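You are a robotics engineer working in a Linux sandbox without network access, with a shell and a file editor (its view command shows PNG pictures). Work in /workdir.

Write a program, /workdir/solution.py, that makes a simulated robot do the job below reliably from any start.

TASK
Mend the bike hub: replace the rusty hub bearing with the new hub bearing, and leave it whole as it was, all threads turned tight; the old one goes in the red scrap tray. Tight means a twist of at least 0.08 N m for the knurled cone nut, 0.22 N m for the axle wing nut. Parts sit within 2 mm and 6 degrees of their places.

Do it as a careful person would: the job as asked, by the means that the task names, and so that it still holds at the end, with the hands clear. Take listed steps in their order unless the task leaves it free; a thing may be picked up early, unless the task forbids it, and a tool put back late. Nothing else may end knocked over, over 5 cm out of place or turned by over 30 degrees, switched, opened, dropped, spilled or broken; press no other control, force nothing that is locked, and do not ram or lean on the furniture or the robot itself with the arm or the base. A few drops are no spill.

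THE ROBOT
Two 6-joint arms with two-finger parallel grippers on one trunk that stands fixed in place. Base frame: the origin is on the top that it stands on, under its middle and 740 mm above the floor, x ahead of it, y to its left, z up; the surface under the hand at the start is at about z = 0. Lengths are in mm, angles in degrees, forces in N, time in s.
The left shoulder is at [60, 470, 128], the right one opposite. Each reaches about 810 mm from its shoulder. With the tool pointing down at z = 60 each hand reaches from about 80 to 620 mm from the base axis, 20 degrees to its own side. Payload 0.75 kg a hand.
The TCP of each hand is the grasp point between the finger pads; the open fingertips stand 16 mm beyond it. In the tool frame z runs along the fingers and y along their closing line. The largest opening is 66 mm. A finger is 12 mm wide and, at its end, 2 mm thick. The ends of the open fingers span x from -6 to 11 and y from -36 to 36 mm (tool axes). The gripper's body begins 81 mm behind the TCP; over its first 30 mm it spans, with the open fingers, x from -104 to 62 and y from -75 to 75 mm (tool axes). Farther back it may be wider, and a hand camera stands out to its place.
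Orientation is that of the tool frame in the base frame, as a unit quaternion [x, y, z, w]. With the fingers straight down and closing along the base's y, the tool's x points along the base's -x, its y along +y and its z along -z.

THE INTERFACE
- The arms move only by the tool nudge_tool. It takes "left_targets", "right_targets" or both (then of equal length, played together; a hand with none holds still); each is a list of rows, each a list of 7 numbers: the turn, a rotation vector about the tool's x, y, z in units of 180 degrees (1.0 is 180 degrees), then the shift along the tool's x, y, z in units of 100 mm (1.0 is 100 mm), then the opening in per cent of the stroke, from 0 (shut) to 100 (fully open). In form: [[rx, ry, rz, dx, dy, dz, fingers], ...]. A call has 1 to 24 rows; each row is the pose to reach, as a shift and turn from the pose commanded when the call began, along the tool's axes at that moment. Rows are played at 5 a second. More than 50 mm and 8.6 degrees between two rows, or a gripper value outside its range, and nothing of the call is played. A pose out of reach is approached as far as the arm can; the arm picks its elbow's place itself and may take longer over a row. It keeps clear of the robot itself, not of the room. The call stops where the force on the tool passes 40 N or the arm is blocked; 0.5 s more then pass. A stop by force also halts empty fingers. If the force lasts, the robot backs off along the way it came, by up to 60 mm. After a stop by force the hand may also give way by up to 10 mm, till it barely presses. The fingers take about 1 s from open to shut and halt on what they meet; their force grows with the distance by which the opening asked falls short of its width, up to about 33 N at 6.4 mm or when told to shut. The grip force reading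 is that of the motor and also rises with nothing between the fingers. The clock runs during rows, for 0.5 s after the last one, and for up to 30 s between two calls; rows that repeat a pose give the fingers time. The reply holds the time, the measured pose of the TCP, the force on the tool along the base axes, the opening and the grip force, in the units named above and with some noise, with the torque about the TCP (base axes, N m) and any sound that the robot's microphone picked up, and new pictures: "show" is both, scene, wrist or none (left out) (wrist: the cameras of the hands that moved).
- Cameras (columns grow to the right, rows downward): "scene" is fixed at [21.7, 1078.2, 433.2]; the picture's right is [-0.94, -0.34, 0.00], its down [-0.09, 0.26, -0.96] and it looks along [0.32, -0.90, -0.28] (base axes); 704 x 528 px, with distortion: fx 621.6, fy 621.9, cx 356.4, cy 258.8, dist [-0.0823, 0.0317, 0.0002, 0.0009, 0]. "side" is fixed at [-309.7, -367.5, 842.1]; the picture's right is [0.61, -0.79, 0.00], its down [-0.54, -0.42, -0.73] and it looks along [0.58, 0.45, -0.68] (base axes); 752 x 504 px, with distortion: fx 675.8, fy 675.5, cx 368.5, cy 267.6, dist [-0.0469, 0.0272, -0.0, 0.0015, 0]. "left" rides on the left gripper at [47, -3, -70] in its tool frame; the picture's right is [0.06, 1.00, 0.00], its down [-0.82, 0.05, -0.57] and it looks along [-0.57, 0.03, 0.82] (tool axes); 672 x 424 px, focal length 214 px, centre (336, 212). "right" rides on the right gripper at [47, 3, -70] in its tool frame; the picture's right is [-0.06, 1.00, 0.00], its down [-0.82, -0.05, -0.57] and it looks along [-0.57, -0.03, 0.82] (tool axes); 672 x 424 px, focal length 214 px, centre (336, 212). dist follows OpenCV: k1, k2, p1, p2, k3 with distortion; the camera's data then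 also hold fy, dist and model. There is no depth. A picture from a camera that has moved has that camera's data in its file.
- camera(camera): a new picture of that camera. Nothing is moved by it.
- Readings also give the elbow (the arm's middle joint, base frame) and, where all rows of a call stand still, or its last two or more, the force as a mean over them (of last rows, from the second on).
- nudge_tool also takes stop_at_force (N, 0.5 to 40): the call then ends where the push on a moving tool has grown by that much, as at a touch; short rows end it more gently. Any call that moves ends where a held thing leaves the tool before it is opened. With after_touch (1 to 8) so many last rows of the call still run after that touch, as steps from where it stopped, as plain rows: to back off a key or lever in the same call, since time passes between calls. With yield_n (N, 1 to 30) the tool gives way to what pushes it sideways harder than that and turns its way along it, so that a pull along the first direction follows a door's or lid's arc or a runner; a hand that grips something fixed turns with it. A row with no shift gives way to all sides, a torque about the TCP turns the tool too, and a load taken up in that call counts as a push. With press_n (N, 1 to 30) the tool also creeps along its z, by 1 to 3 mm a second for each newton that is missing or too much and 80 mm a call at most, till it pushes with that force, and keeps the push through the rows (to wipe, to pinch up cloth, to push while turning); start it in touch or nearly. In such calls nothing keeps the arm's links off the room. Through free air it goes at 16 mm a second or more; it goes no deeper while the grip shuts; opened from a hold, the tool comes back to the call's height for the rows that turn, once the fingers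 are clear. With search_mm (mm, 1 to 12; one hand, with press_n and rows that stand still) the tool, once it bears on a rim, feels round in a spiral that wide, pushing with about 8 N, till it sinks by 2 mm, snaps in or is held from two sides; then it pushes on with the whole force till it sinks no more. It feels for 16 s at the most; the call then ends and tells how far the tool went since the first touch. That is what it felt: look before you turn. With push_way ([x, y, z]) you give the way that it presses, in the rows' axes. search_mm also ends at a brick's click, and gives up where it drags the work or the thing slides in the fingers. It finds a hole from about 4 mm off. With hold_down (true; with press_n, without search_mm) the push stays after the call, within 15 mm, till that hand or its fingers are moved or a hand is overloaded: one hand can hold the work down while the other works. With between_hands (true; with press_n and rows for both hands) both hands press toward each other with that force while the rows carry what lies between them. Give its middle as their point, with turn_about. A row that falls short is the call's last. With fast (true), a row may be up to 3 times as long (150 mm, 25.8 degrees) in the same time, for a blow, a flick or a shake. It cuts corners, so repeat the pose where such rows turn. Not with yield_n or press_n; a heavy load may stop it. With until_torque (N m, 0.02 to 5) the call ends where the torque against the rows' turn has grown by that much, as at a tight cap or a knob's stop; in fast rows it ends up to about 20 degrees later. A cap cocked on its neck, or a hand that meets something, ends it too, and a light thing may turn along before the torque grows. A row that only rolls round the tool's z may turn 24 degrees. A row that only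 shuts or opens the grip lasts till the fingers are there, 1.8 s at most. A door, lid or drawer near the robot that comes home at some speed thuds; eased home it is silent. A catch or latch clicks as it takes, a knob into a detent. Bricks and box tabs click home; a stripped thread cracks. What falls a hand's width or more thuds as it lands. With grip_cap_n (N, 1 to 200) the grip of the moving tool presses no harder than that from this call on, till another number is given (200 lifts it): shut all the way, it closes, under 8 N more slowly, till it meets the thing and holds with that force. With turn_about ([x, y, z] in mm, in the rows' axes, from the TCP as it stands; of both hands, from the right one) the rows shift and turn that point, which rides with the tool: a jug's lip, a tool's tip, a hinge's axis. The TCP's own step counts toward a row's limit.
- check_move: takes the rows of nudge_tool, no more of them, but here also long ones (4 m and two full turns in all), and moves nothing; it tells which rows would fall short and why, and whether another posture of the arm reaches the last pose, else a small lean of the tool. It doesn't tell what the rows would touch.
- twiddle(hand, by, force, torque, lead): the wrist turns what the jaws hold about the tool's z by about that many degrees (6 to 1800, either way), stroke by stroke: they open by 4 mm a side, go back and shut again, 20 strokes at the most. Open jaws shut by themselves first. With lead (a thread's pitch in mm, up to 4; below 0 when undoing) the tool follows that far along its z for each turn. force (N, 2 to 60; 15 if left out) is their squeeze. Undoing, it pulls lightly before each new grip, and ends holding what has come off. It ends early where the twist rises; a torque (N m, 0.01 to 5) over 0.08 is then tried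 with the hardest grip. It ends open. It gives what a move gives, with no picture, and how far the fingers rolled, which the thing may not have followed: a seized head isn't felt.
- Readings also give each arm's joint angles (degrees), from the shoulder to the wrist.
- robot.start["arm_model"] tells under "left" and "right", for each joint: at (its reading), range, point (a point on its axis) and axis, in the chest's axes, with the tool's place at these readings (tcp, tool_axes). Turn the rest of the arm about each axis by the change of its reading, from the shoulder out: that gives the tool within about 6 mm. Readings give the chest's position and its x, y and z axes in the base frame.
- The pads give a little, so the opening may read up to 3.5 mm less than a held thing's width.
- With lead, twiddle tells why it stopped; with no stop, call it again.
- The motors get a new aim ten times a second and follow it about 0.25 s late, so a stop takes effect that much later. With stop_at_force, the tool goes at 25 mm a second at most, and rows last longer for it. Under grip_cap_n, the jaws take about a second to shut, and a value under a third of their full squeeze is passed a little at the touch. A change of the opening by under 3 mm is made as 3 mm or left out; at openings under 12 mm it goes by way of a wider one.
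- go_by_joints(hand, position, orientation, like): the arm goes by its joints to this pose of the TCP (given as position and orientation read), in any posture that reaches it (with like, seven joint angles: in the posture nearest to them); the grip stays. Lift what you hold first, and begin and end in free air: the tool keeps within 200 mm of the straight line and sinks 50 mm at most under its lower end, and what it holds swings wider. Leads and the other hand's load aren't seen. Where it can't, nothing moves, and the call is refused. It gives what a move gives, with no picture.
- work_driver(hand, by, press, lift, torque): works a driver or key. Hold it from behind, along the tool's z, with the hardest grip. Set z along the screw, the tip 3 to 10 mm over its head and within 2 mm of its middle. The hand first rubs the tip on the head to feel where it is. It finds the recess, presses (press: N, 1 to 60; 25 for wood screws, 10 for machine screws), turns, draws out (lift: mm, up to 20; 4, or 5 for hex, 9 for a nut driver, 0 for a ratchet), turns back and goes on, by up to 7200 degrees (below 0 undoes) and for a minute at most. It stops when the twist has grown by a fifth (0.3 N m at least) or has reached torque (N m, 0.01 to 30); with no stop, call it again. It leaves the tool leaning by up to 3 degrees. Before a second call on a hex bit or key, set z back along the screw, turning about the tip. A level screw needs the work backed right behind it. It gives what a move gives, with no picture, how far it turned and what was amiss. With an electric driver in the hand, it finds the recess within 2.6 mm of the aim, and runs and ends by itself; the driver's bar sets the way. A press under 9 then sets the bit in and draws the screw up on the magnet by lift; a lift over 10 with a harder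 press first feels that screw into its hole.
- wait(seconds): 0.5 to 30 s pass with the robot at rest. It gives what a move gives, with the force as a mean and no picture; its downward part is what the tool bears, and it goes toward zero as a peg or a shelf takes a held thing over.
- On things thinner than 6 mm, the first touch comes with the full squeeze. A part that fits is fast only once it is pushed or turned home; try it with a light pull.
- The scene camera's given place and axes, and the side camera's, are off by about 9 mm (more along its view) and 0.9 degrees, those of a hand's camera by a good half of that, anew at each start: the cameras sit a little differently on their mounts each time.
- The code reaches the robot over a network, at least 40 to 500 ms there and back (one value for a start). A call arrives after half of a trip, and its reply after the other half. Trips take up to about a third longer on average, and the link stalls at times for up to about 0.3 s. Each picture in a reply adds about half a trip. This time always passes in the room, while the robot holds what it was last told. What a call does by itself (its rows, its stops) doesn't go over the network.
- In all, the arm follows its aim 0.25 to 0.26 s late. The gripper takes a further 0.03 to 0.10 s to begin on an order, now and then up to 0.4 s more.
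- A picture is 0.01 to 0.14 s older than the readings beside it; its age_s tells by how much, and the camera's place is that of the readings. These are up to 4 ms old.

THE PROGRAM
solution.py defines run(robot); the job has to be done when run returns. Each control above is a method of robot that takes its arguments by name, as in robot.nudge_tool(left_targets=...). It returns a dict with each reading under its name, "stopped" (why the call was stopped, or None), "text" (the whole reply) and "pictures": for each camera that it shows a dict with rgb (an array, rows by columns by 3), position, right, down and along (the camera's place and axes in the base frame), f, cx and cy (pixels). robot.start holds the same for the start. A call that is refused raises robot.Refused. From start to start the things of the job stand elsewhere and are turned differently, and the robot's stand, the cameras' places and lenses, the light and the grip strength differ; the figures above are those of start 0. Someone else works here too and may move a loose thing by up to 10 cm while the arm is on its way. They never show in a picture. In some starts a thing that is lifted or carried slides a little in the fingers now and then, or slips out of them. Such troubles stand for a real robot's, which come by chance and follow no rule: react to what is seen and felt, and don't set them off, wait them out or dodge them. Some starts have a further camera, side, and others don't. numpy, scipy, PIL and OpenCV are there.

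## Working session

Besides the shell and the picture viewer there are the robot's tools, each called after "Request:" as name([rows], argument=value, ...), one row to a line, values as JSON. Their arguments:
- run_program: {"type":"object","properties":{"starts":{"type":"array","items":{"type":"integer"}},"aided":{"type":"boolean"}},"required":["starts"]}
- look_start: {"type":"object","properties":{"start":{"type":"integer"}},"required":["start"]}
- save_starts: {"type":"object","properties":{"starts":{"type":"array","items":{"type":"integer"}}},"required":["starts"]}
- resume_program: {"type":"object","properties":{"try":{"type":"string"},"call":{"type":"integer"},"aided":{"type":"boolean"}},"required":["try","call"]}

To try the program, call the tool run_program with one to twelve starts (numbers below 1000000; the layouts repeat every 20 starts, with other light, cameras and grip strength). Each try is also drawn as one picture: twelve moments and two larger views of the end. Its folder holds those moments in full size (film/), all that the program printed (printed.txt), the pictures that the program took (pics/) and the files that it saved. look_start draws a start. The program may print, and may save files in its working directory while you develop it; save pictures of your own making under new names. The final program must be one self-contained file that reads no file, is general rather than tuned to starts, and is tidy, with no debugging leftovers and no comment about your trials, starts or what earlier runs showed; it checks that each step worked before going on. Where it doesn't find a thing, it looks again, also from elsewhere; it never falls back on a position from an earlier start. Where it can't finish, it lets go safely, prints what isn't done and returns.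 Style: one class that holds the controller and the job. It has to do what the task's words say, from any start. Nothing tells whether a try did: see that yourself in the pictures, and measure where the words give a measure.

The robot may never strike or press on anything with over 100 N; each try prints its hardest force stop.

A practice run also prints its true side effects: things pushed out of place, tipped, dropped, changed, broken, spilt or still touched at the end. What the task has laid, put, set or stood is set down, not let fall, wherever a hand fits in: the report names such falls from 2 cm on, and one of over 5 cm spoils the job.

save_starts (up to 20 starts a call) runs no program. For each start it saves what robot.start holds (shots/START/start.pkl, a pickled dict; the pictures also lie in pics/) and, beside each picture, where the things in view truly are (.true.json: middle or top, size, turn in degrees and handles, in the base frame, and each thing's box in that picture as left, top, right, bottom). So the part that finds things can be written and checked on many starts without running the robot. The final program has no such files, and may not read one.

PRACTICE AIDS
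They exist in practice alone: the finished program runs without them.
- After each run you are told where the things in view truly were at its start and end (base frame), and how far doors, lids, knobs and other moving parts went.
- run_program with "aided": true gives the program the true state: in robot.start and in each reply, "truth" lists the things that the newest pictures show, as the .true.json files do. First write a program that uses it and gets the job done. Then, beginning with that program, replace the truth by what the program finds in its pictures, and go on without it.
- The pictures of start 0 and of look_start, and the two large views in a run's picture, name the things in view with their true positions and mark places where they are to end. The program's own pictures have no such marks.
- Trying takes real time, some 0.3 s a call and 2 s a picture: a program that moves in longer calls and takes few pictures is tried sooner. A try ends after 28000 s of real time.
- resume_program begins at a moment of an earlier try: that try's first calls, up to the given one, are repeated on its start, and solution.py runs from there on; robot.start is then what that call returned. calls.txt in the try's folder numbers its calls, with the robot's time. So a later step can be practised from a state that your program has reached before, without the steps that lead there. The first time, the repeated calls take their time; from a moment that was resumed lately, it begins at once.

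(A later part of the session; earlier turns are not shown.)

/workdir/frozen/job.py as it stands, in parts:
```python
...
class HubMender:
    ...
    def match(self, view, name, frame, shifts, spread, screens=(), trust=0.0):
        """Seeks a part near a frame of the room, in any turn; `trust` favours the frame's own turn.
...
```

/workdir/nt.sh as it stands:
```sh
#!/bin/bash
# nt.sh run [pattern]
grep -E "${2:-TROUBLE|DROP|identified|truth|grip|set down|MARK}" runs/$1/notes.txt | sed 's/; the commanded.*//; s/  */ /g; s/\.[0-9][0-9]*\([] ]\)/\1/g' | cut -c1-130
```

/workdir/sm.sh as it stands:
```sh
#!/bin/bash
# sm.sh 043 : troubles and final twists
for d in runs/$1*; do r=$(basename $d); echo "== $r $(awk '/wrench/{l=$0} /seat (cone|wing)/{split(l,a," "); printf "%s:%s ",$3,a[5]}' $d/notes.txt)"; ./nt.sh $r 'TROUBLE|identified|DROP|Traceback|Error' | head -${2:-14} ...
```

Request:
run_program(starts=[120,121,122,123,126,127])

```text
start 120: the program ran to its end; ended at 951 s after 556 calls; force stops 0; side effects: none; picture: runs/051_start120/film.png
truly, at the start (base frame, mm): new hub bearing middle [209.0, 139.0, 5.0], turned 115.0 degrees; flanged hub shell middle [260.0, 100.0, 93.0], turned -90.0 degrees; three-lug sprocket middle [260.0, 100.0, 123.0], turned -90.0 degrees; axle spacer middle [260.0, 100.0, 150.0], turned -90.0 degrees; knurled cone nut middle [260.0, 100.0, 137.0], turned -90.0 degrees; axle wing nut middle [260.0, 100.0, 166.0], turned -90.0 degrees; scrap top [255.0, -190.0, 4.0], turned -90.0 degrees; red scrap tray middle [255.0, -190.0, 13.0], turned -90.0 degrees
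truly, at the end (base frame, mm): new hub bearing middle [260.0, 100.0, 60.0], turned 60.0 degrees; flanged hub shell middle [260.0, 100.0, 93.0], turned -89.0 degrees; three-lug sprocket middle [260.0, 100.0, 123.0], turned -88.0 degrees; axle spacer middle [260.0, 100.0, 150.0], turned -90.0 degrees; knurled cone nut middle [260.0, 100.0, 137.0], turned -21.0 degrees; axle wing nut middle [260.0, 100.0, 166.0], turned 59.0 degrees; rusty hub bearing middle [257.0, -184.0, 9.0], turned 149.0 degrees; scrap top [255.0, -190.0, 4.0], turned -90.0 degrees; red scrap tray middle [255.0, -190.0, 13.0], turned -90.0 degrees
The hub is mended, both nuts are tight and the rusty bearing is in the tray.
done

start 121: the program ran to its end; ended at 1142 s after 614 calls; force stops 0; side effects: none; picture: runs/051_start121/film.png
truly, at the start (base frame, mm): new hub bearing middle [220.0, 123.0, 5.0], turned -85.0 degrees; flanged hub shell middle [160.0, 150.0, 93.0], turned -90.0 degrees; three-lug sprocket middle [160.0, 150.0, 123.0], turned -90.0 degrees; axle spacer middle [160.0, 150.0, 150.0], turned -90.0 degrees; knurled cone nut middle [160.0, 150.0, 137.0], turned -90.0 degrees; axle wing nut middle [160.0, 150.0, 166.0], turned -90.0 degrees; scrap top [176.0, -57.0, 4.0], turned -31.0 degrees; bike hub leaflet middle [341.0, 518.0, 133.0], turned -97.0 degrees; chain oil bottle middle [580.0, -390.0, 80.0], turned -106.0 degrees
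truly, at the end (base frame, mm): new hub bearing middle [160.0, 150.0, 60.0], turned -171.0 degrees; flanged hub shell middle [160.0, 150.0, 93.0], turned -90.0 degrees; three-lug sprocket middle [161.0, 149.0, 123.0], turned -90.0 degrees; axle spacer middle [160.0, 150.0, 150.0], turned -90.0 degrees; knurled cone nut middle [160.0, 150.0, 137.0], turned -3.0 degrees; axle wing nut middle [160.0, 150.0, 166.0], turned 41.0 degrees; rusty hub bearing middle [177.0, -59.0, 9.0], turned -31.0 degrees; scrap top [178.0, -59.0, 4.0], turned -31.0 degrees; red scrap tray middle [178.0, -59.0, 13.0], turned -31.0 degrees; chain oil bottle middle [580.0, -390.0, 80.0], turned -106.0 degrees
The hub is mended, both nuts are tight and the rusty bearing is in the tray.
done

start 122: the program ran to its end; ended at 941 s after 655 calls; force stops 0; side effects: none; picture: runs/051_start122/film.png
truly, at the start (base frame, mm): new hub bearing middle [96.0, -90.0, 5.0], turned 58.0 degrees; flanged hub shell middle [110.0, 50.0, 93.0], turned -90.0 degrees; three-lug sprocket middle [110.0, 50.0, 123.0], turned -90.0 degrees; axle spacer middle [110.0, 50.0, 150.0], turned -90.0 degrees; knurled cone nut middle [110.0, 50.0, 137.0], turned -90.0 degrees; axle wing nut middle [110.0, 50.0, 166.0], turned -90.0 degrees; scrap top [105.0, -240.0, 4.0], turned -90.0 degrees; bike hub leaflet middle [366.0, 323.0, 133.0], turned -107.0 degrees; chain oil bottle middle [530.0, -490.0, 80.0], turned -106.0 degrees; axle grease tin middle [550.0, -370.0, 40.0], turned -107.0 degrees; red scrap tray middle [105.0, -240.0, 13.0], turned -90.0 degrees
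truly, at the end (base frame, mm): new hub bearing middle [110.0, 50.0, 60.0], turned 43.0 degrees; flanged hub shell middle [110.0, 50.0, 93.0], turned -90.0 degrees; three-lug sprocket middle [111.0, 49.0, 123.0], turned -89.0 degrees; axle spacer middle [110.0, 50.0, 150.0], turned -91.0 degrees; knurled cone nut middle [110.0, 50.0, 137.0], turned 3.0 degrees; axle wing nut middle [110.0, 50.0, 166.0], turned 21.0 degrees; rusty hub bearing middle [106.0, -212.0, 9.0], turned -120.0 degrees; scrap top [104.0, -240.0, 4.0], turned -90.0 degrees; red scrap tray middle [104.0, -240.0, 13.0], turned -90.0 degrees; chain oil bottle middle [530.0, -490.0, 80.0], turned -106.0 degrees; axle grease tin middle [550.0, -370.0, 40.0], turned -107.0 degrees
The hub is mended, both nuts are tight and the rusty bearing is in the tray.
done

start 123: the program ran to its end; ended at 912 s after 580 calls; force stops 0; side effects: bh shell on the floor; picture: runs/051_start123/film.png
truly, at the start (base frame, mm): new hub bearing middle [65.0, 60.0, 5.0], turned 47.0 degrees; flanged hub shell middle [160.0, 100.0, 93.0], turned -90.0 degrees; three-lug sprocket middle [160.0, 100.0, 123.0], turned -90.0 degrees; axle spacer middle [160.0, 100.0, 150.0], turned -90.0 degrees; knurled cone nut middle [160.0, 100.0, 137.0], turned -90.0 degrees; axle wing nut middle [160.0, 100.0, 166.0], turned -90.0 degrees; scrap top [155.0, -190.0, 4.0], turned -90.0 degrees; bike hub leaflet middle [320.0, 463.0, 133.0], turned -98.0 degrees; chain oil bottle middle [580.0, -440.0, 80.0], turned -106.0 degrees; axle grease tin middle [600.0, -320.0, 40.0], turned -107.0 degrees; red scrap tray middle [155.0, -190.0, 13.0], turned -90.0 degrees
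truly, at the end (base frame, mm): new hub bearing middle [160.0, 99.0, 139.0], turned 106.0 degrees; flanged hub shell middle [493.0, 370.0, -707.0], turned 40.0 degrees; three-lug sprocket middle [384.0, 116.0, 6.0], turned -59.0 degrees; axle spacer middle [66.0, 180.0, 6.0], turned 150.0 degrees; knurled cone nut middle [273.0, 20.0, 8.0], turned -146.0 degrees; axle wing nut middle [274.0, 117.0, 10.0], turned -30.0 degrees; rusty hub bearing middle [154.0, -183.0, 9.0], turned 120.0 degrees; scrap top [154.0, -190.0, 4.0], turned -90.0 degrees; chain oil bottle middle [580.0, -440.0, 80.0], turned -106.0 degrees; bike hub leaflet middle [314.0, 469.0, 133.0], turned -99.0 degrees; axle grease tin middle [600.0, -320.0, 40.0], turned -107.0 degrees; red scrap tray middle [154.0, -190.0, 13.0], turned -90.0 degrees
Gave up, as the hub shell was not found. Not done: install the hub shell, install the sprocket, install the cone nut, install the spacer, install the wing nut, discard the rusty bearing.
done

start 126: the program ran to its end; ended at 982 s after 612 calls; force stops 0; side effects: none; picture: runs/051_start126/film.png
truly, at the start (base frame, mm): new hub bearing middle [333.0, -95.0, 5.0], turned 159.0 degrees; flanged hub shell middle [210.0, 50.0, 93.0], turned -90.0 degrees; three-lug sprocket middle [210.0, 50.0, 123.0], turned -90.0 degrees; axle spacer middle [210.0, 50.0, 150.0], turned -90.0 degrees; knurled cone nut middle [210.0, 50.0, 137.0], turned -90.0 degrees; axle wing nut middle [210.0, 50.0, 166.0], turned -90.0 degrees; scrap top [143.0, -97.0, 4.0], turned -84.0 degrees; red scrap tray middle [143.0, -97.0, 13.0], turned -84.0 degrees; bike hub leaflet middle [442.0, 224.0, 133.0], turned -100.0 degrees
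truly, at the end (base frame, mm): new hub bearing middle [210.0, 50.0, 60.0], turned 143.0 degrees; flanged hub shell middle [210.0, 50.0, 93.0], turned -90.0 degrees; three-lug sprocket middle [211.0, 49.0, 123.0], turned -91.0 degrees; axle spacer middle [210.0, 50.0, 150.0], turned -90.0 degrees; knurled cone nut middle [210.0, 50.0, 137.0], turned -18.0 degrees; axle wing nut middle [210.0, 50.0, 166.0], turned 48.0 degrees; rusty hub bearing middle [144.0, -95.0, 9.0], turned -150.0 degrees; scrap top [143.0, -96.0, 4.0], turned -84.0 degrees; red scrap tray middle [143.0, -96.0, 13.0], turned -84.0 degrees; bike hub leaflet middle [442.0, 224.0, 133.0], turned -100.0 degrees; chain oil bottle middle [630.0, -490.0, 80.0], turned -106.0 degrees
The hub is mended, both nuts are tight and the rusty bearing is in the tray.
done

start 127: the program ran to its end; ended at 1196 s after 673 calls; force stops 1, the hardest at 40 N; side effects: none; picture: runs/051_start127/film.png
truly, at the start (base frame, mm): new hub bearing middle [268.0, 112.0, 5.0], turned -43.0 degrees; flanged hub shell middle [210.0, 150.0, 93.0], turned -90.0 degrees; three-lug sprocket middle [210.0, 150.0, 123.0], turned -90.0 degrees; axle spacer middle [210.0, 150.0, 150.0], turned -90.0 degrees; knurled cone nut middle [210.0, 150.0, 137.0], turned -90.0 degrees; axle wing nut middle [210.0, 150.0, 166.0], turned -90.0 degrees; scrap top [205.0, -140.0, 4.0], turned -90.0 degrees; bike hub leaflet middle [366.0, 538.0, 133.0], turned -100.0 degrees; chain oil bottle middle [630.0, -390.0, 80.0], turned -106.0 degrees
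truly, at the end (base frame, mm): new hub bearing middle [210.0, 150.0, 60.0], turned -103.0 degrees; flanged hub shell middle [211.0, 150.0, 93.0], turned -87.0 degrees; three-lug sprocket middle [211.0, 150.0, 123.0], turned -83.0 degrees; axle spacer middle [210.0, 150.0, 150.0], turned -105.0 degrees; knurled cone nut middle [210.0, 150.0, 137.0], turned -23.0 degrees; axle wing nut middle [210.0, 150.0, 166.0], turned 47.0 degrees; rusty hub bearing middle [207.0, -159.0, 9.0], turned 60.0 degrees; scrap top [205.0, -140.0, 4.0], turned -90.0 degrees; red scrap tray middle [205.0, -140.0, 13.0], turned -90.0 degrees; chain oil bottle middle [630.0, -390.0, 80.0], turned -106.0 degrees
The hub is mended, both nuts are tight and the rusty bearing is in the tray.
done
```

```bash
cd /workdir && ./sm.sh 051; grep -n "MARK install shell" -A40 runs/051_start123/notes.txt | cut -c1-220 | head -70; grep -n "TROUBLE" -B8 -A6 runs/051_start127/notes.txt | cut -c1-220
```

```text
== 051_start120 cone:0.43 wing:0.42 
[221] TROUBLE old stopped in row 17 (left hand): the held thing left the tool
[340] TROUBLE sprocket stopped in row 1 (left hand): the held thing left the tool
== 051_start121 cone:0.54 wing:0.50 
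[216] TROUBLE old stopped in row 10 (left hand): the held thing left the tool
[238] TROUBLE old the rusty bearing has not come up
[338] TROUBLE sprocket stopped in row 6 (left hand): the held thing left the tool
[355] identified sprocket [436 172 7] 0 0 0.56
== 051_start122 cone:0.37 wing:0.52 
[201] TROUBLE sprocket stopped in row 7 (left hand): the held thing left the tool
== 051_start123 
[232] TROUBLE old stopped in row 17 (left hand): the held thing left the tool
[327] TROUBLE shell the hub shell is not where it was
[345] identified shell [119 -26 34] 0 0 0.79
[361] TROUBLE shell stopped in row 7 (left hand): the held thing left the tool
[380] identified shell [105 406 28 ] 90 0 0.30
[416] identified shell [-113 460 28 ] 90 0 0.12
[416] TROUBLE shell the hub shell is out of reach
[428] identified shell [142 578 28 ] 90 0 0.08
[428] identified shell [227 454 36. ] 180 0 0.37
[428] TROUBLE shell the hub shell is out of reach
[455] TROUBLE shell the hub shell was not found
[461] identified shell [365 263 28 ] 90 0 0.38
[472] TROUBLE shell stopped in row 1 (left hand): the arm was blocked (forearm on something outside)
[514] identified shell [-108 15 36. ] 180 0 -0.13
== 051_start126 cone:0.45 wing:0.44 
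== 051_start127 cone:0.30 wing:0.49 
[181] TROUBLE sprocket stopped in row 3 (left hand): the held thing left the tool
[198] identified sprocket [366 67 3] 0 0 0.54
[205] TROUBLE sprocket stopped in row 6 (left hand): the held thing left the tool
[223] identified sprocket [364 67 3 ] 0 0 0.54
[283] TROUBLE old stopped in row 17 (left hand): the held thing left the tool
[303] TROUBLE old stopped in row 9 (left hand): the held thing left the tool
[390] TROUBLE shell stopped in row 13 (left hand): the force on the tool passed its limit at 40 N (the readings are from after the
175:[323] MARK install shell 323 t 491.00 wall 652 cpu 19
176-[324] grip shell usual -90.33 0.00 0.00 49.88
177-[327] match shell [160.79 -31.6   -2.38] -51.10 [ 0.12  0.03 -0.11  0.02  0.08  0.23] 0.12 0.00
178-[327] TROUBLE shell the hub shell is not where it was
179-[333] lay shell [117.24 -31.52  29.  ] [0.61 0.4  0.59 0.56] 5.00 -8.52
180-[333] lay shell [113.02 -45.3    5.  ] [0.24 0.24 0.32 0.26] 114.47 -27.56
181-[333] lay shell [-85.79 -53.15  21.  ] [0.16 0.27 0.15 0.06] 18.00 -19.11
182-[333] lay shell [336.15 114.35  45.  ] [-0.13 -0.15 -0.15 -0.  ] 40.86 3.12
183-[333] lay shell [349.28 114.14  29.  ] [-0.09  0.02 -0.11 -0.06] 40.86 -12.88
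184-[333] lay shell [168.65 -90.35  45.  ] [-0.23 -0.19 -0.18 -0.08] 49.39 3.43
185-[333] lay shell [247.72 116.93  45.  ] [-0.14 -0.18 -0.16 -0.21] 108.00 13.04
186-[345] lay shell [118.1  -26.57  35.14] [0.66 0.24 0.46 0.56] 0.00 -0.86
187-[345] match shell [118.82 -26.48  -1.07] -1.36 [-0.15  0.26 -1.07 -0.07 -0.01 -1.36] 0.77 1.00
188-[345] match shell [118.84 -26.4   -0.75] -1.10 [-0.09 -0.66 -0.75  0.11  0.04  1.9 ] 0.82 1.00
189-[345] match shell [119.48 -26.31  -1.08] -1.44 [ 0.51 -0.57 -1.08 -0.    0.01 -1.44] 0.82 1.00
190-[345] edges [0.77 0.82 0.82] [0. 0. 0.] [-0.66 -0.17  0.01 -0.63 -0.09  0.33  0.    0.    0.  ]
191-[345] identified shell [119.48 -26.31  34.92] 0.00 0.61 0.79
192:[345] MARK install shell 345 t 521.80 wall 689 cpu 26
193-[346] grip shell usual 28.56 0.00 0.00 30.23
194-[349] match shell [119.49 -25.74  -1.73] -1.98 [-0.01 -0.24 -0.65 -0.07  0.09 -0.54] 0.84 1.00
195-[352] match shell [119.45 -25.82  -1.83] -1.14 [-0.03 -0.08 -0.11 -0.1   0.17  0.84] 0.85 1.00
196-[358] held shell [ 1.68 -0.64 79.04] [ 0.08 -0.7   0.09 -0.48  0.14  0.37] 0.88 33.00
197-[361] TROUBLE shell stopped in row 7 (left hand): the held thing left the tool; the commanded pose is now the measured one
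198-[376] lay shell [  3.63 -12.4   11.39] [-0.    0.03  0.11 -0.06] 143.93 -26.03
199-[376] lay shell [309.87 245.2   49.79] [-0.04  0.   -0.02  0.12] 42.16 7.90
200-[376] lay shell [-17.01   2.33  61.08] [0.1  0.18 0.09 0.08] 141.95 24.01
201-[376] lay shell [184.2   99.06 196.56] [-0.05 -0.04  0.02  0.04] 125.11 163.94
202-[376] lay shell [118.66 394.96  45.  ] [0.14 0.11 0.15 0.15] 72.07 8.65
203-[376] lay shell [-115.9   428.38    5.  ] [-0.28 -0.24 -0.25 -0.32] 144.00 -32.44
204-[376] lay shell [368.52 114.29   1.48] [-0.26 -0.18 -0.26 -0.24] 54.00 -39.56
205-[380] lay shell [114.36 408.27  38.15] [0.21 0.3  0.28 0.3 ] 37.18 -3.59
206-[380] match shell [ 90.99 395.79   0.09] 8.75 [-0.26  1.09  0.09  0.01  0.03 -0.25] 0.12 1.00
207-[380] match shell [ 95.42 389.75   0.  ] -60.00 [0. 0. 0. 0. 0. 0.] 0.00 0.00
208-[380] match shell [ 95.42 389.75   0.  ] -60.00 [0. 0. 0. 0. 0. 0.] 0.00 0.00
209-[380] match shell [100.78 394.75  -0.07] 21.06 [ 0.34 -0.13 -0.07 -0.01  0.01  0.06] 0.25 1.00
210-[380] edges [0.12 0.   0.   0.25] [0. 0. 0. 0.] [-9.79  1.04  0.15 -5.36 -5.    0.07 -5.36 -5.    0.07  0.    0.    0.  ]
211-[380] identified shell [105.62 406.19  28.2 ] 90.00 0.15 0.30
212-[411] lay shell [371.06 114.1    2.6 ] [-0.15 -0.19 -0.15 -0.15] 38.54 -39.21
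213-[411] lay shell [12.84  5.6  14.86] [ 0.03  0.07  0.1  -0.02] 46.17 -26.93
214-[411] lay shell [  8.61 -14.58  36.02] [0.04 0.24 0.21 0.1 ] 13.10 -3.34
215-[411] lay shell [-87.99 426.26  32.21] [0.11 0.19 0.2  0.22] 107.06 0.39
216-[411] lay shell [189.89 -98.97  39.39] [-0.16 -0.14 -0.12 -0.08] 74.57 3.96
217-[411] lay shell [264.18 120.05   5.29] [-0.38 -0.37 -0.38 -0.45] 95.22 -24.29
218-[411] lay shell [-79.8  417.15  44.12] [-0.1  -0.05 -0.1  -0.02] 111.15 11.84
219-[416] lay shell [-113.5   462.29  -13.34] [0.12 0.12 0.02 0.03] 141.97 -50.40
220-[416] match shell [-118.72  456.46    0.72] -34.93 [-5.02 -1.47  0.72  0.04 -0.15 -1.93] 0.14 1.00
221-[416] match shell [-108.72  449.96    0.  ] -60.00 [0. 0. 0. 0. 0. 0.] 0.00 0.00
222-[416] match shell [-114.21  444.25   -0.05] -39.00 [ 0.06 -0.86 -0.05  0.    0.01 -0.  ] 0.15 0.00
223-[416] match shell [-113.87  444.91    0.05] -55.21 [-0.04 -0.15  0.05  0.05  0.01  1.79] 0.12 1.00
224-[416] match shell [-108.72  449.96    0.  ] -60.00 [0. 0. 0. 0. 0. 0.] 0.00 0.00
225-[416] match shell [-103.66  449.89   -0.04] 33.00 [ 0.01 -0.09 -0.04  0.    0.   -0.  ] 0.04 0.00
226-[416] match shell [-108.72  449.96   -0.  ] -60.00 [0. 0. 0. 0. 0. 0.] 0.00 0.00
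227-[416] match shell [-108.66  454.89   -0.03] -60.00 [ 0.08  0.01 -0.03 -0.    0.   -0.  ] 0.20 0.00
228-[416] match shell [-108.72  449.96    0.  ] -60.00 [0. 0. 0. 0. 0. 0.] 0.00 0.00
229-[416] match shell [-113.43  444.42   -0.2 ] 54.00 [-0.27 -0.55 -0.2   0.01 -0.01 -0.  ] 0.17 0.00
230-[416] match shell [-108.72  449.96   -0.  ] -60.00 [0. 0. 0. 0. 0. 0.] 0.00 0.00
231-[416] edges [0.14 0.   0.   0.12 0.   0.   0.   0.   0.   0.   0.  ] [0. 0. 0. 0. 0. 0. 0. 0. 0. 0. 0.] [  0.     0.     0.    10.01  -6.5   -0.72   4.51 -12.21  -0.77   4.86 -11.55  -0.67  10.01  -6.5   -0.72  15.06
232-  -6.5   -0.72]
--
234:[416] MARK install shell 416 t 655.60 wall 833 cpu 47
235-[416] TROUBLE shell the hub shell is out of reach
236-[423] lay shell [202.69 287.41  45.  ] [0.32 0.24 0.32 0.36] 20.00 4.67
237-[423] lay shell [216.57 451.55  45.  ] [0.25 0.22 0.28 0.31] 147.05 7.10
238-[423] lay shell [231.34 376.7   29.  ] [0.2  0.32 0.15 0.28] 111.56 -3.31
239-[423] lay shell [278.45 277.93  21.  ] [0.08 0.23 0.07 0.1 ] 75.37 -14.07
240-[423] lay shell [236.82 281.9   45.  ] [0.14 0.11 0.15 0.15] 114.42 12.46
241-[423] lay shell [131.35 563.39  45.  ] [0.17 0.17 0.21 0.1 ] 91.20 16.48
242-[423] lay shell [265.09 284.53  13.  ] [0.09 0.19 0.1  0.12] 123.78 -19.69
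243-[428] lay shell [166.65 569.41  48.04] [-0.08  0.08  0.06 -0.06] 72.00 11.64
244-[428] match shell [146.6  589.01   0.52] 9.62 [-1.82 -1.94  0.52  0.01  0.    0.62] 0.13 0.00
94-[171] match sprocket [207.   149.65 116.46] -0.02 [ 0.04  0.07 -0.54  0.1   0.05 -0.02] 0.87 1.00
95-[171] calibrate [ 0.04  0.09 -0.43  0.04  0.01 -0.01] 0.88
96-[173] calibrate [-0.17 -0.21 -0.66 -0.03 -0.01 -0.02] 0.90
97-[176] lifted 190.43 [0.8, -1.7, -6.5] 42.00
98-[177] held sprocket [ 2.29 -0.02 21.45] [-0.04  0.03  0.01 -0.06  0.15  0.01] 0.86 42.00
99-[177] calibrate [-0.1  -0.02 -0.07 -0.02  0.02  0.01] 0.86
100-[180] held sprocket [ 2.75 -0.08 25.8 ] [-0.32  0.39 -4.33  2.17  1.31 -0.06] 0.92 42.00
101-[180] held wide [ 2.73 -0.04 26.13] [-0.28  0.4  -4.67  2.65  1.61 -0.02] 0.91
102:[181] TROUBLE sprocket stopped in row 3 (left hand): the held thing left the tool; the commanded pose is now the measured one
103-[189] lay sprocket [368.1   67.76   1.2 ] [0.45 0.37 0.33] 16.07 -13.43
104-[189] lay sprocket [ 46.4  -18.76  45.  ] [0.02 0.02 0.12] 86.80 12.72
105-[189] lay sprocket [152.47  29.34   5.95] [-0.13 -0.13 -0.34] 72.00 -26.34
106-[189] lay sprocket [ 160.57 -100.5    24.92] [-0.25 -0.28  0.33] 126.41 0.67
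107-[189] lay sprocket [376.22 277.15  56.11] [-0.05 -0.06 -0.04] 48.61 28.15
108-[189] lay sprocket [277.82 313.87  45.  ] [-0.15 -0.14  0.07] 53.52 15.74
--
112-[198] match sprocket [366.02  68.52  -1.17] 0.20 [ 0.58 -0.65 -1.17  0.08  0.04  0.2 ] 0.88 1.00
113-[198] match sprocket [366.35  67.67  -2.18] 0.03 [ 0.91  0.5  -2.18 -0.02  0.02  0.03] 0.94 1.00
114-[198] edges [0.79 0.88 0.94] [0. 0. 0.] [ 0.36  0.63  0.14 -0.33  0.85  1.    0.    0.    0.  ]
115-[198] identified sprocket [366.35  67.67   3.82] 0.00 0.45 0.54
116-[198] MARK remove sprocket 198 t 389.80 wall 462 cpu 16
117-[198] grip sprocket usual 45.03 0.00 0.00 54.40
118-[200] match sprocket [366.4   68.05  -2.24] 0.06 [ 0.05  0.38 -0.07 -0.03  0.06  0.03] 0.93 1.00
119-[202] match sprocket [366.64  68.    -2.25] 0.15 [ 0.23 -0.06 -0.01 -0.04  0.09  0.09] 0.88 1.00
120:[205] TROUBLE sprocket stopped in row 6 (left hand): the held thing left the tool; the commanded pose is now the measured one
121-[214] lay sprocket [365.88  67.32   3.73] [0.46 0.4  0.36] 12.08 -8.82
122-[214] lay sprocket [389.45 329.29  -1.15] [0.03 0.03 0.24] 53.12 -30.34
123-[214] lay sprocket [91.53  5.29 73.3 ] [-0.09 -0.04  0.04] 92.03 41.41
124-[214] lay sprocket [383.56 322.09   9.53] [0.12 0.18 0.25] 53.52 -19.73
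125-[214] lay sprocket [150.92 466.54  45.01] [ 0.   -0.    0.02] 44.15 18.45
126-[214] lay sprocket [228.87 164.1   11.32] [-0.01 -0.   -0.06] 63.81 -20.01
--
153-[267] MARK remove old 267 t 527.80 wall 620 cpu 25
154-[271] tray [ 202. -134.] [140. 108.] 90.00
155-[272] grip old -30.00 38.00 33.37
156-[275] match old [206.13 149.77  55.4 ] -0.00 [-0.5   0.13  0.4   0.01  0.02 -0.  ] 1.00 0.88
157-[275] calibrate [ 0.26 -0.27  0.04 -0.14 -0.18  0.08] 0.83
158-[278] calibrate [ 0.62 -0.56 -0.07 -0.06 -0.14  0.1 ] 0.82
159-[281] twist 12.67 17.00 8.00 [2.3, 5.2, -10.2]
160-[282] twist 22.87 29.00 12.00 [1.8, 5.2, -11.8]
161:[283] TROUBLE old stopped in row 17 (left hand): the held thing left the tool; the commanded pose is now the measured one
162-[287] calibrate [ 0.11 -0.08 -1.28  0.01  0.   -0.02] 0.84
163-[287] match old [206.19 150.47  78.95] 0.00 [ 0.44  0.56 -0.05 -0.02  0.02 -0.  ] 0.94 0.88
164-[287] MARK remove old 287 t 562.20 wall 667 cpu 26
165-[291] tray [ 202. -134.] [140. 108.] 90.00
166-[292] grip old 30.00 38.00 36.98
167-[295] match old [205.87 148.62  77.05] 0.00 [ 0.12  0.7  -1.9  -0.04  0.06 -0.  ] 0.76 0.79
168-[295] calibrate [-1.33 -0.35 -0.63  0.17 -0.07 -0.02] 0.74
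169-[297] calibrate [ 0.69  0.76 -1.1   0.17 -0.21 -0.02] 0.65
170-[300] twist 10.47 17.00 8.00 [0.8, 9.9, -12.0]
171-[301] twist 17.20 25.00 8.00 [0.5, 9.9, -12.5]
172-[302] twist 24.78 33.00 8.00 [1.5, 8.9, -15.2]
173:[303] TROUBLE old stopped in row 9 (left hand): the held thing left the tool; the commanded pose is now the measured one
174-[307] calibrate [ 0.32 -0.12 -0.99 -0.01 -0.02  0.  ] 0.83
175-[307] match old [206.16 148.95  93.11] 0.00 [ 0.84  1.06  0.11 -0.01  0.01 -0.  ] 1.00 0.88
176-[307] MARK remove old 307 t 602.00 wall 722 cpu 28
177-[311] tray [ 202. -134.] [140. 108.] 90.00
178-[312] grip old 150.00 38.00 76.89
179-[316] match old [206.64 148.82  92.62] 0.00 [-0.69 -0.06 -0.5  -0.11  0.01  0.  ] 0.70 0.88
--
222-[380] held shell [ 1.78 -0.08 78.49] [-0.08 -0.19 -0.21  0.06  0.15 -0.4 ] 0.84 33.20
223-[384] held shell [ 1.74  0.03 78.59] [ 0.03 -0.24 -0.3   0.05  0.06 -0.42] 0.86 33.20
224-[384] calibrate [ 0.2   0.29 -0.02  0.03 -0.02  0.  ] 1.00
225-[386] held shell [ 1.76 -0.01 78.65] [-0.02 -0.22 -0.36  0.08  0.09 -0.19] 0.87 33.20
226-[386] calibrate [-0.21 -0.38 -0.03 -0.03  0.02  0.  ] 1.00
227-[387] aimed [ 0.06 -0.2 ] 167.84 0.26
228-[388] feel [-1.23 -0.84] 164.05 [0.4, -2.3, 4.2] 33.20 0
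229-[389] feel [0.52 0.07] 160.81 [6.2, -13.3, 4.0] 33.20 0
230:[390] TROUBLE shell stopped in row 13 (left hand): the force on the tool passed its limit at 40 N (the readings are from after the stop); the commanded pose is now the measured one
231-[391] lifted 191.96 [-5.3, 9.7, -9.4] 33.20
232-[392] held shell [ 1.78 -0.09 78.84] [-0.1  -0.19 -0.55  1.16  0.18  0.04] 0.68 33.20
233-[392] held wide [ 6.75 -0.39 77.21] [-0.37  4.78  1.07  4.55  0.37 -0.06] 0.83
234-[392] calibrate [ 0.32  0.22  0.01  0.02 -0.03 -0.01] 1.00
235-[392] MARK install shell 392 t 741.80 wall 922 cpu 34
236-[393] held shell [ 6.76 -0.41 77.26] [-0.02  0.   -0.05  0.02  0.02 -0.01] 0.82 33.20
```

View /workdir/runs/051_start123/film.png

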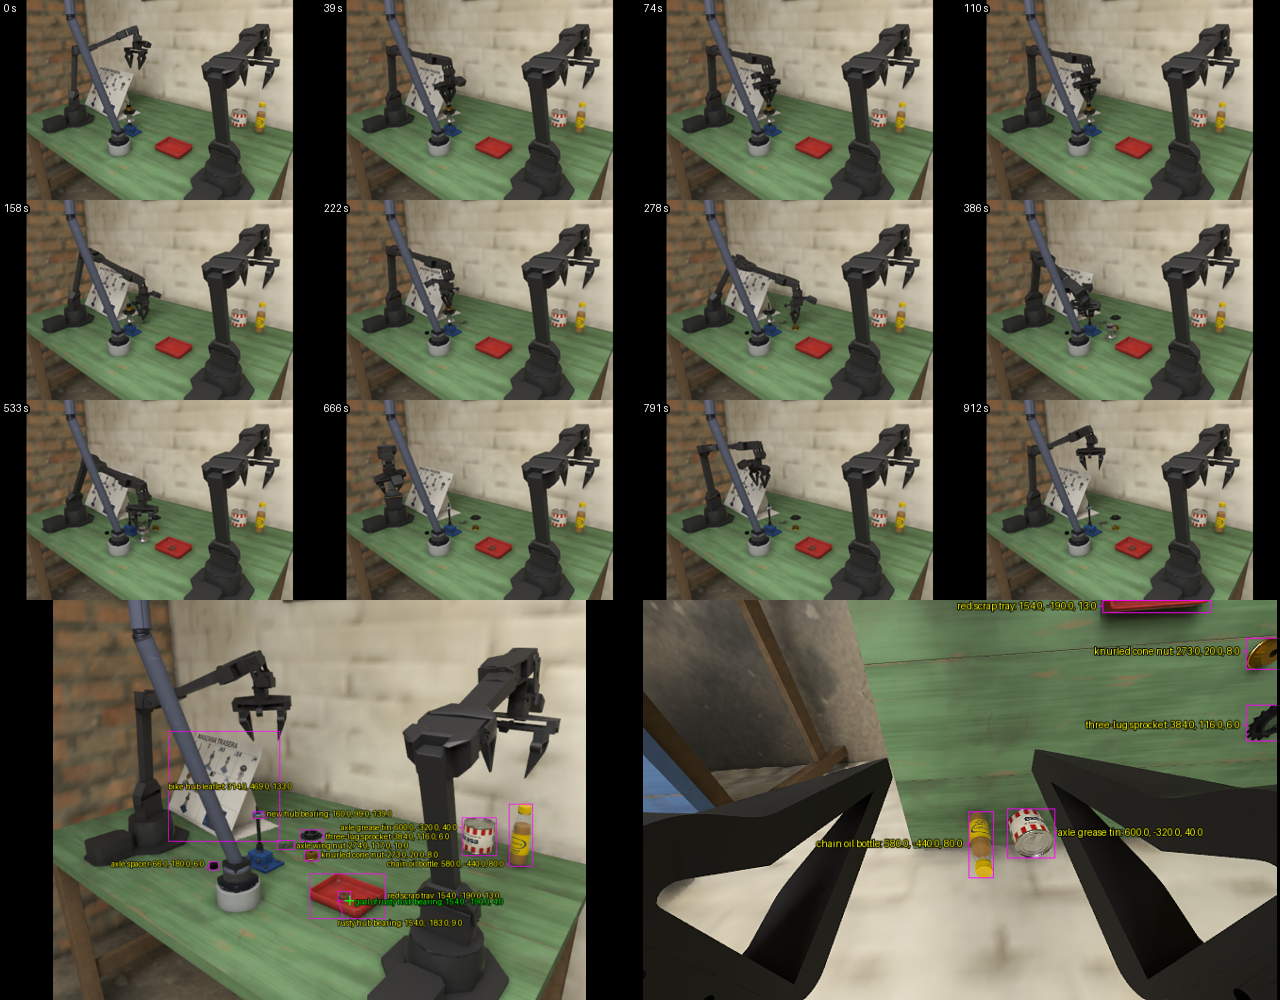

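```bash
cd /workdir && ls runs | awk -F_ '{print $1}' | uniq -c | tail -22 | tr '\n' ';'; echo; grep -h "" /dev/null; for d in runs/03[5-9]_* runs/04[0-6]_* runs/051_*; do [ -f $d/notes.txt ] || continue; echo "$(basename $d): $(grep 'TROUBLE' $d/notes.txt | grep -E 'left the tool|slipped|shifted' | sed -E 's/^\[([0-9]+)\] TROUBLE ([a-z]+).*(row [0-9]+|slipped|shifted).*/\1:\2/' | tr '\n' ' ')"; done; sed -n 355,362p runs/051_start123/trace.txt | cut -c1-330
```

```text
      1 030;      1 031;      6 032;      1 033;      1 034;      1 035;      1 036;      3 037;      3 038;      9 039;      1 040;      6 041;      3 042;      6 043;      3 044;      2 045;      6 046;      3 047;      1 048;      1 049;      1 050;      6 051;
035_start6: 
036_start6: 
037_start16: 81:wing 
037_start17: 109:spacer 
037_start6: 347:old 
038_start0: 
038_start13: 
038_start5: 
039_start1: 
039_start10: 
039_start12: 
039_start15: 
039_start18: 
039_start4: 224:sprocket 
039_start7: 223:spacer 
039_start8: 
039_start9: 254:old 
040_start16: 
041_start100: 220:old 
041_start101: 
041_start103: 244:old 
041_start107: 525:wing 
041_start109: 213:old 
041_start111: 87:wing 
042_start101: 
042_start102: 
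042_start111: 408:cone 
043_start104: 
043_start105: 
043_start106: 
043_start108: 
043_start110: 
043_start112: 
044_start200: 
044_start205: 
044_start213: 
046_start114: 
046_start115: 
046_start116: 
046_start117: 
046_start118: 
046_start119: 
051_start120: 221:old 340:sprocket 
051_start121: 216:old 338:sprocket 
051_start122: 201:sprocket 
051_start123: 232:old 361:shell 
051_start126: 
051_start127: 181:sprocket 205:sprocket 283:old 303:old 
355 nudge_tool t=534.4 w=703 {'left_targets': 1} p=[124.6, -30.7, 82.7] F=[-1.0, 10.9, -3.8] M=[-0.28, -0.18, 0.01] gap=50.1,0.0 q=[82.7, 31.1, 0.0, 72.8, -0.2, 73.9, 111.0] []
356 nudge_tool t=535.5 w=704 {'left_targets': 1} p=[124.2, -30.8, 83.0] F=[-0.2, 2.9, -0.7] M=[-0.13, -0.14, 0.02] gap=33.0,33.0 q=[82.7, 31.1, 0.0, 72.7, 0.1, 73.9, 110.7] []
357 nudge_tool t=537.3 w=706 {'left_targets': 6} p=[124.5, -30.3, 108.3] F=[0.1, -2.4, -9.2] M=[-0.27, -0.16, -0.04] gap=33.0,32.7 q=[82.6, 30.3, 0.0, 69.1, 0.1, 79.0, 110.7] []
358 nudge_tool t=538.0 w=708 {'left_targets': 1, 'show': 'wrist'} p=[124.5, -30.4, 108.7] F=[-0.6, -3.1, -8.6] M=[-0.32, -0.15, 0.02] gap=33.0,32.9 q=[82.6, 30.3, 0.0, 69.1, 0.1, 79.0, 110.7] []
359 check_move {'stopped': None, 'text': 'every row is in reach', 'every row is in reach': '', 'pictures': {}}
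360 check_move {'stopped': None, 'text': 'every row is in reach', 'every row is in reach': '', 'pictures': {}}
361 nudge_tool t=540.8 w=712 {'left_targets': 12} p=[130.5, -16.3, 263.8] F=[-3.4, 18.5, -9.1] M=[0.29, 0.09, -0.06] gap=0.0,23.3 q=[81.6, 31.4, 0.0, 37.0, 0.4, 110.1, 109.7] ['heard: thud', 'stopped in row 7 (left hand): the held thing left the tool; the commanded pose is now the measured one']
362 nudge_tool t=542.1 w=714 {'left_targets': 2} p=[130.3, -17.9, 263.9] F=[-2.8, 19.1, -10.6] M=[-0.34, 0.08, -0.06] gap=19.9,0.1 q=[81.6, 31.8, 0.0, 36.4, 0.4, 110.1, 109.7] ['heard: thud, thud, thud']
```

```bash
cd /workdir && cat > tmp/t_slide.py <<'EOF'
import re,glob,sys,os
for d in sorted(glob.glob('runs/03[79]_*')+glob.glob('runs/04[0-6]_*')+glob.glob('runs/05[1-9]_*')+glob.glob('runs/06*')):
    if not os.path.exists(d+'/notes.txt'): continue
    out=[];last=None
    for l in open(d+'/notes.txt'):
        m=re.match(r'\[(\d+)\] held (\w+) \[(.*?)\] \[(.*?)\] ([\d.]+)',l)
        if m and m[2]!='wide':
            p=[float(x) for x in m[3].split()]
            if last and last[0]==m[2] and abs(p[2]-last[1][2])>1.5: out.append(f"{m[1]}:{m[2]} dz{p[2]-last[1][2]:+.1f} dx{p[0]-last[1][0]:+.1f}")
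            last=(m[2],p)
        if 'MARK' in l or 'set down' in l: last=None
        m=re.match(r'\[(\d+)\] TROUBLE (\w+) (.*)',l)
        if m and ('left the tool' in l or 'slipped' in l): out.append(f"{m[1]}:{m[2]} OUT")
    g=re.search(r'gap=[\d.]+,(3\d\.\d|2\d\.\d|4\d\.\d)',open(d+'/trace.txt').read())
    print(os.path.basename(d),g and g[1],' | '.join(out))
EOF
python3 tmp/t_slide.py
```

```text
037_start16 33.2 81:wing OUT
037_start17 33.1 109:spacer OUT
037_start6 33.0 347:old OUT | 383:old dz+3.0 dx+2.1
039_start1 33.5 
039_start10 32.8 
039_start12 33.6 
039_start15 33.3 
039_start18 28.8 
039_start4 31.4 224:sprocket OUT
039_start7 31.1 223:spacer OUT
039_start8 33.1 
039_start9 26.6 254:old OUT
040_start16 33.4 
041_start100 32.3 220:old OUT | 242:old dz+6.2 dx+1.0
041_start101 32.9 
041_start103 32.8 244:old OUT
041_start107 33.0 315:old dz+5.4 dx-0.4 | 525:wing OUT
041_start109 32.1 213:old OUT
041_start111 30.8 87:wing OUT
042_start101 33.6 246:old dz+8.3 dx-2.5
042_start102 27.3 
042_start111 30.8 406:cone dz+3.5 dx+0.7
043_start104 32.8 257:old dz+8.4 dx-3.3
043_start105 33.5 
043_start106 33.1 
043_start108 33.4 262:old dz+9.1 dx-0.3
043_start110 29.9 
043_start112 28.9 
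044_start200 32.8 
044_start205 26.5 
044_start213 32.6 
046_start114 33.0 356:sprocket dz+3.6 dx+0.7
046_start115 32.7 303:old dz+8.3 dx-2.8
046_start116 26.4 269:old dz+8.1 dx-1.9
046_start117 30.2 275:old dz+5.7 dx-2.5
046_start118 26.6 
046_start119 32.5 
051_start120 33.4 221:old OUT | 309:shell dz+3.2 dx-0.8 | 340:sprocket OUT
051_start121 32.7 216:old OUT | 338:sprocket OUT
051_start122 27.6 201:sprocket OUT
051_start123 33.2 232:old OUT | 289:old dz+5.7 dx+1.4 | 361:shell OUT
051_start126 33.7 
051_start127 26.3 180:sprocket dz+4.4 dx+0.5 | 181:sprocket OUT | 205:sprocket OUT | 283:old OUT | 303:old OUT
```

```bash
cd /workdir && for x in 120:340 121:338 122:201 127:181 127:205; do s=${x%:*}; n=${x#*:}; echo "== $x"; grep -E "^\[($((n-6))|$((n-5))|$((n-4))|$((n-3))|$((n-2))|$((n-1))|$n)\]" runs/051_start$s/notes.txt | cut -c1-150; sed -n "$((n-4)),${n}p" runs/051_start$s/trace.txt | sed -E 's/ q=\[[^]]*\]//; s/ M=\[[^]]*\]//' | cut -c1-200; done
```

```text
== 120:340
[337] held sprocket [ 2.38  0.04 19.88] [-0.07  0.19  0.14 -0.13 -0.02 -0.09] 0.91 41.90
[337] calibrate [ 0.2  -0.08 -0.28 -0.   -0.01  0.01] 0.84
[340] TROUBLE sprocket stopped in row 1 (left hand): the held thing left the tool; the commanded pose is now the measured one
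336 nudge_tool t=588.9 w=768 {'left_targets': 14} p=[254.9, 88.4, 211.1] F=[2.6, -5.5, 5.1] gap=41.9,32.8 []
337 nudge_tool t=589.8 w=770 {'left_targets': 1, 'show': 'wrist'} p=[254.8, 88.5, 211.0] F=[2.2, -4.8, 4.4] gap=41.9,33.3 []
338 nudge_tool t=592.3 w=773 {'left_targets': 8} p=[256.6, 89.3, 148.6] F=[1.5, -1.6, 4.5] gap=41.9,32.9 []
339 nudge_tool t=593.1 w=775 {'left_targets': 1} p=[256.6, 89.6, 151.1] F=[7.1, -15.7, 1.6] gap=41.6,24.5 []
340 nudge_tool t=594.2 w=776 {'left_targets': 1, 'show': 'wrist'} p=[256.2, 89.5, 152.3] F=[-3.5, 5.5, -0.3] gap=9.3,33.0 ['stopped in row 1 (left hand): the held thing left the tool; the commanded po
== 121:338
[333] match sprocket [442.3  178.58   1.63] 30.25 [-0.12 -0.15 -0.21  0.06 -0.1  -0.06] 0.93 1.00
[337] held sprocket [ 3.3   0.01 20.77] [ 0.04 -0.12 -0.28  0.19 -0.27  0.05] 0.93 43.20
[338] TROUBLE sprocket stopped in row 6 (left hand): the held thing left the tool; the commanded pose is now the measured one
334 nudge_tool t=630.8 w=813 {'left_targets': 1} p=[438.2, 180.8, 20.4] F=[-1.9, 2.9, 4.0] gap=58.2,0.2 []
335 nudge_tool t=632.6 w=815 {'left_targets': 1} p=[439.2, 180.4, 20.1] F=[-3.0, 1.7, 3.5] gap=43.2,32.9 []
336 nudge_tool t=634.4 w=817 {'left_targets': 5} p=[439.5, 180.7, 45.1] F=[1.1, -0.4, -8.8] gap=43.2,32.3 []
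337 nudge_tool t=635.3 w=819 {'left_targets': 1, 'show': 'wrist'} p=[439.7, 180.5, 45.5] F=[0.0, -0.3, -8.4] gap=43.2,32.7 []
338 nudge_tool t=638.3 w=822 {'left_targets': 17} p=[442.0, 180.5, 186.4] F=[-6.1, 5.5, -4.2] gap=0.0,25.4 ['heard: thud', 'stopped in row 6 (left hand): the held thing left the tool; the commanded po
== 122:201
[196] match sprocket [110.23  50.44 117.18] 0.37 [-0.34  0.26  0.18 -0.01  0.12  0.37] 0.88 1.00
[196] calibrate [-0.49 -0.14 -0.07 -0.11  0.1   0.01] 0.90
[199] calibrate [-0.04 -0.08 -0.09 -0.04 -0.01 -0.06] 0.90
[201] TROUBLE sprocket stopped in row 7 (left hand): the held thing left the tool; the commanded pose is now the measured one
197 nudge_tool t=306.7 w=372 {'left_targets': 4} p=[109.3, 49.5, 146.8] F=[-0.9, -1.7, 4.5] gap=58.5,0.0 []
198 nudge_tool t=307.5 w=373 {'left_targets': 1} p=[108.3, 48.0, 142.5] F=[0.4, -1.5, 4.9] gap=58.5,0.1 []
199 nudge_tool t=308.2 w=374 {'left_targets': 1, 'show': 'wrist'} p=[107.4, 47.8, 142.1] F=[0.5, -1.7, 4.2] gap=58.5,0.2 []
200 nudge_tool t=310.1 w=382 {'left_targets': 1} p=[106.9, 47.7, 141.7] F=[0.2, 1.5, 4.0] gap=42.0,27.3 []
201 nudge_tool t=312.4 w=387 {'left_targets': 11} p=[106.4, 48.8, 188.5] F=[-0.7, 3.1, -2.4] gap=0.0,20.5 ['stopped in row 7 (left hand): the held thing left the tool; the commanded pose is now the me
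== 127:181
[176] lifted 190.43 [0.8, -1.7, -6.5] 42.00
[177] held sprocket [ 2.29 -0.02 21.45] [-0.04  0.03  0.01 -0.06  0.15  0.01] 0.86 42.00
[177] calibrate [-0.1  -0.02 -0.07 -0.02  0.02  0.01] 0.86
[180] held sprocket [ 2.75 -0.08 25.8 ] [-0.32  0.39 -4.33  2.17  1.31 -0.06] 0.92 42.00
[180] held wide [ 2.73 -0.04 26.13] [-0.28  0.4  -4.67  2.65  1.61 -0.02] 0.91
[181] TROUBLE sprocket stopped in row 3 (left hand): the held thing left the tool; the commanded pose is now the measured one
177 nudge_tool t=334.9 w=412 {'left_targets': 1, 'show': 'wrist'} p=[208.4, 144.5, 212.7] F=[1.4, -0.6, -6.9] gap=42.0,26.6 []
178 check_move {'stopped': None, 'text': 'every row is in reach', 'every row is in reach': '', 'pictures': {}}
179 nudge_tool t=339.1 w=417 {'left_targets': 14} p=[369.2, 64.8, 63.0] F=[2.0, -2.2, 4.1] gap=42.0,26.7 []
180 nudge_tool t=340.0 w=418 {'left_targets': 1, 'show': 'wrist'} p=[369.1, 64.9, 62.7] F=[1.7, -1.7, 4.1] gap=42.0,26.7 []
181 nudge_tool t=342.2 w=420 {'left_targets': 3} p=[368.0, 62.7, 34.3] F=[2.1, -4.6, 1.0] gap=0.0,21.5 ['stopped in row 3 (left hand): the held thing left the tool; the commanded pose is now the measu
== 127:205
[200] match sprocket [366.4   68.05  -2.24] 0.06 [ 0.05  0.38 -0.07 -0.03  0.06  0.03] 0.93 1.00
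[202] match sprocket [366.64  68.    -2.25] 0.15 [ 0.23 -0.06 -0.01 -0.04  0.09  0.09] 0.88 1.00
[205] TROUBLE sprocket stopped in row 6 (left hand): the held thing left the tool; the commanded pose is now the measured one
201 nudge_tool t=397.6 w=468 {'left_targets': 5} p=[370.5, 66.8, 25.6] F=[2.0, -2.5, 4.6] gap=58.1,0.2 []
202 nudge_tool t=398.4 w=469 {'left_targets': 1, 'show': 'wrist'} p=[370.4, 66.9, 25.4] F=[1.3, -1.7, 3.9] gap=58.1,0.0 []
203 nudge_tool t=399.5 w=470 {'left_targets': 1} p=[369.7, 66.7, 20.3] F=[-1.5, 3.7, 2.7] gap=58.1,0.0 []
204 nudge_tool t=401.3 w=473 {'left_targets': 1} p=[370.2, 65.9, 20.2] F=[-3.4, 4.4, 1.8] gap=43.4,26.4 []
205 nudge_tool t=403.9 w=476 {'left_targets': 6} p=[369.7, 65.0, 47.6] F=[1.5, -2.2, 0.0] gap=0.0,15.6 ['stopped in row 6 (left hand): the held thing left the tool; the commanded pose is now the measu
```

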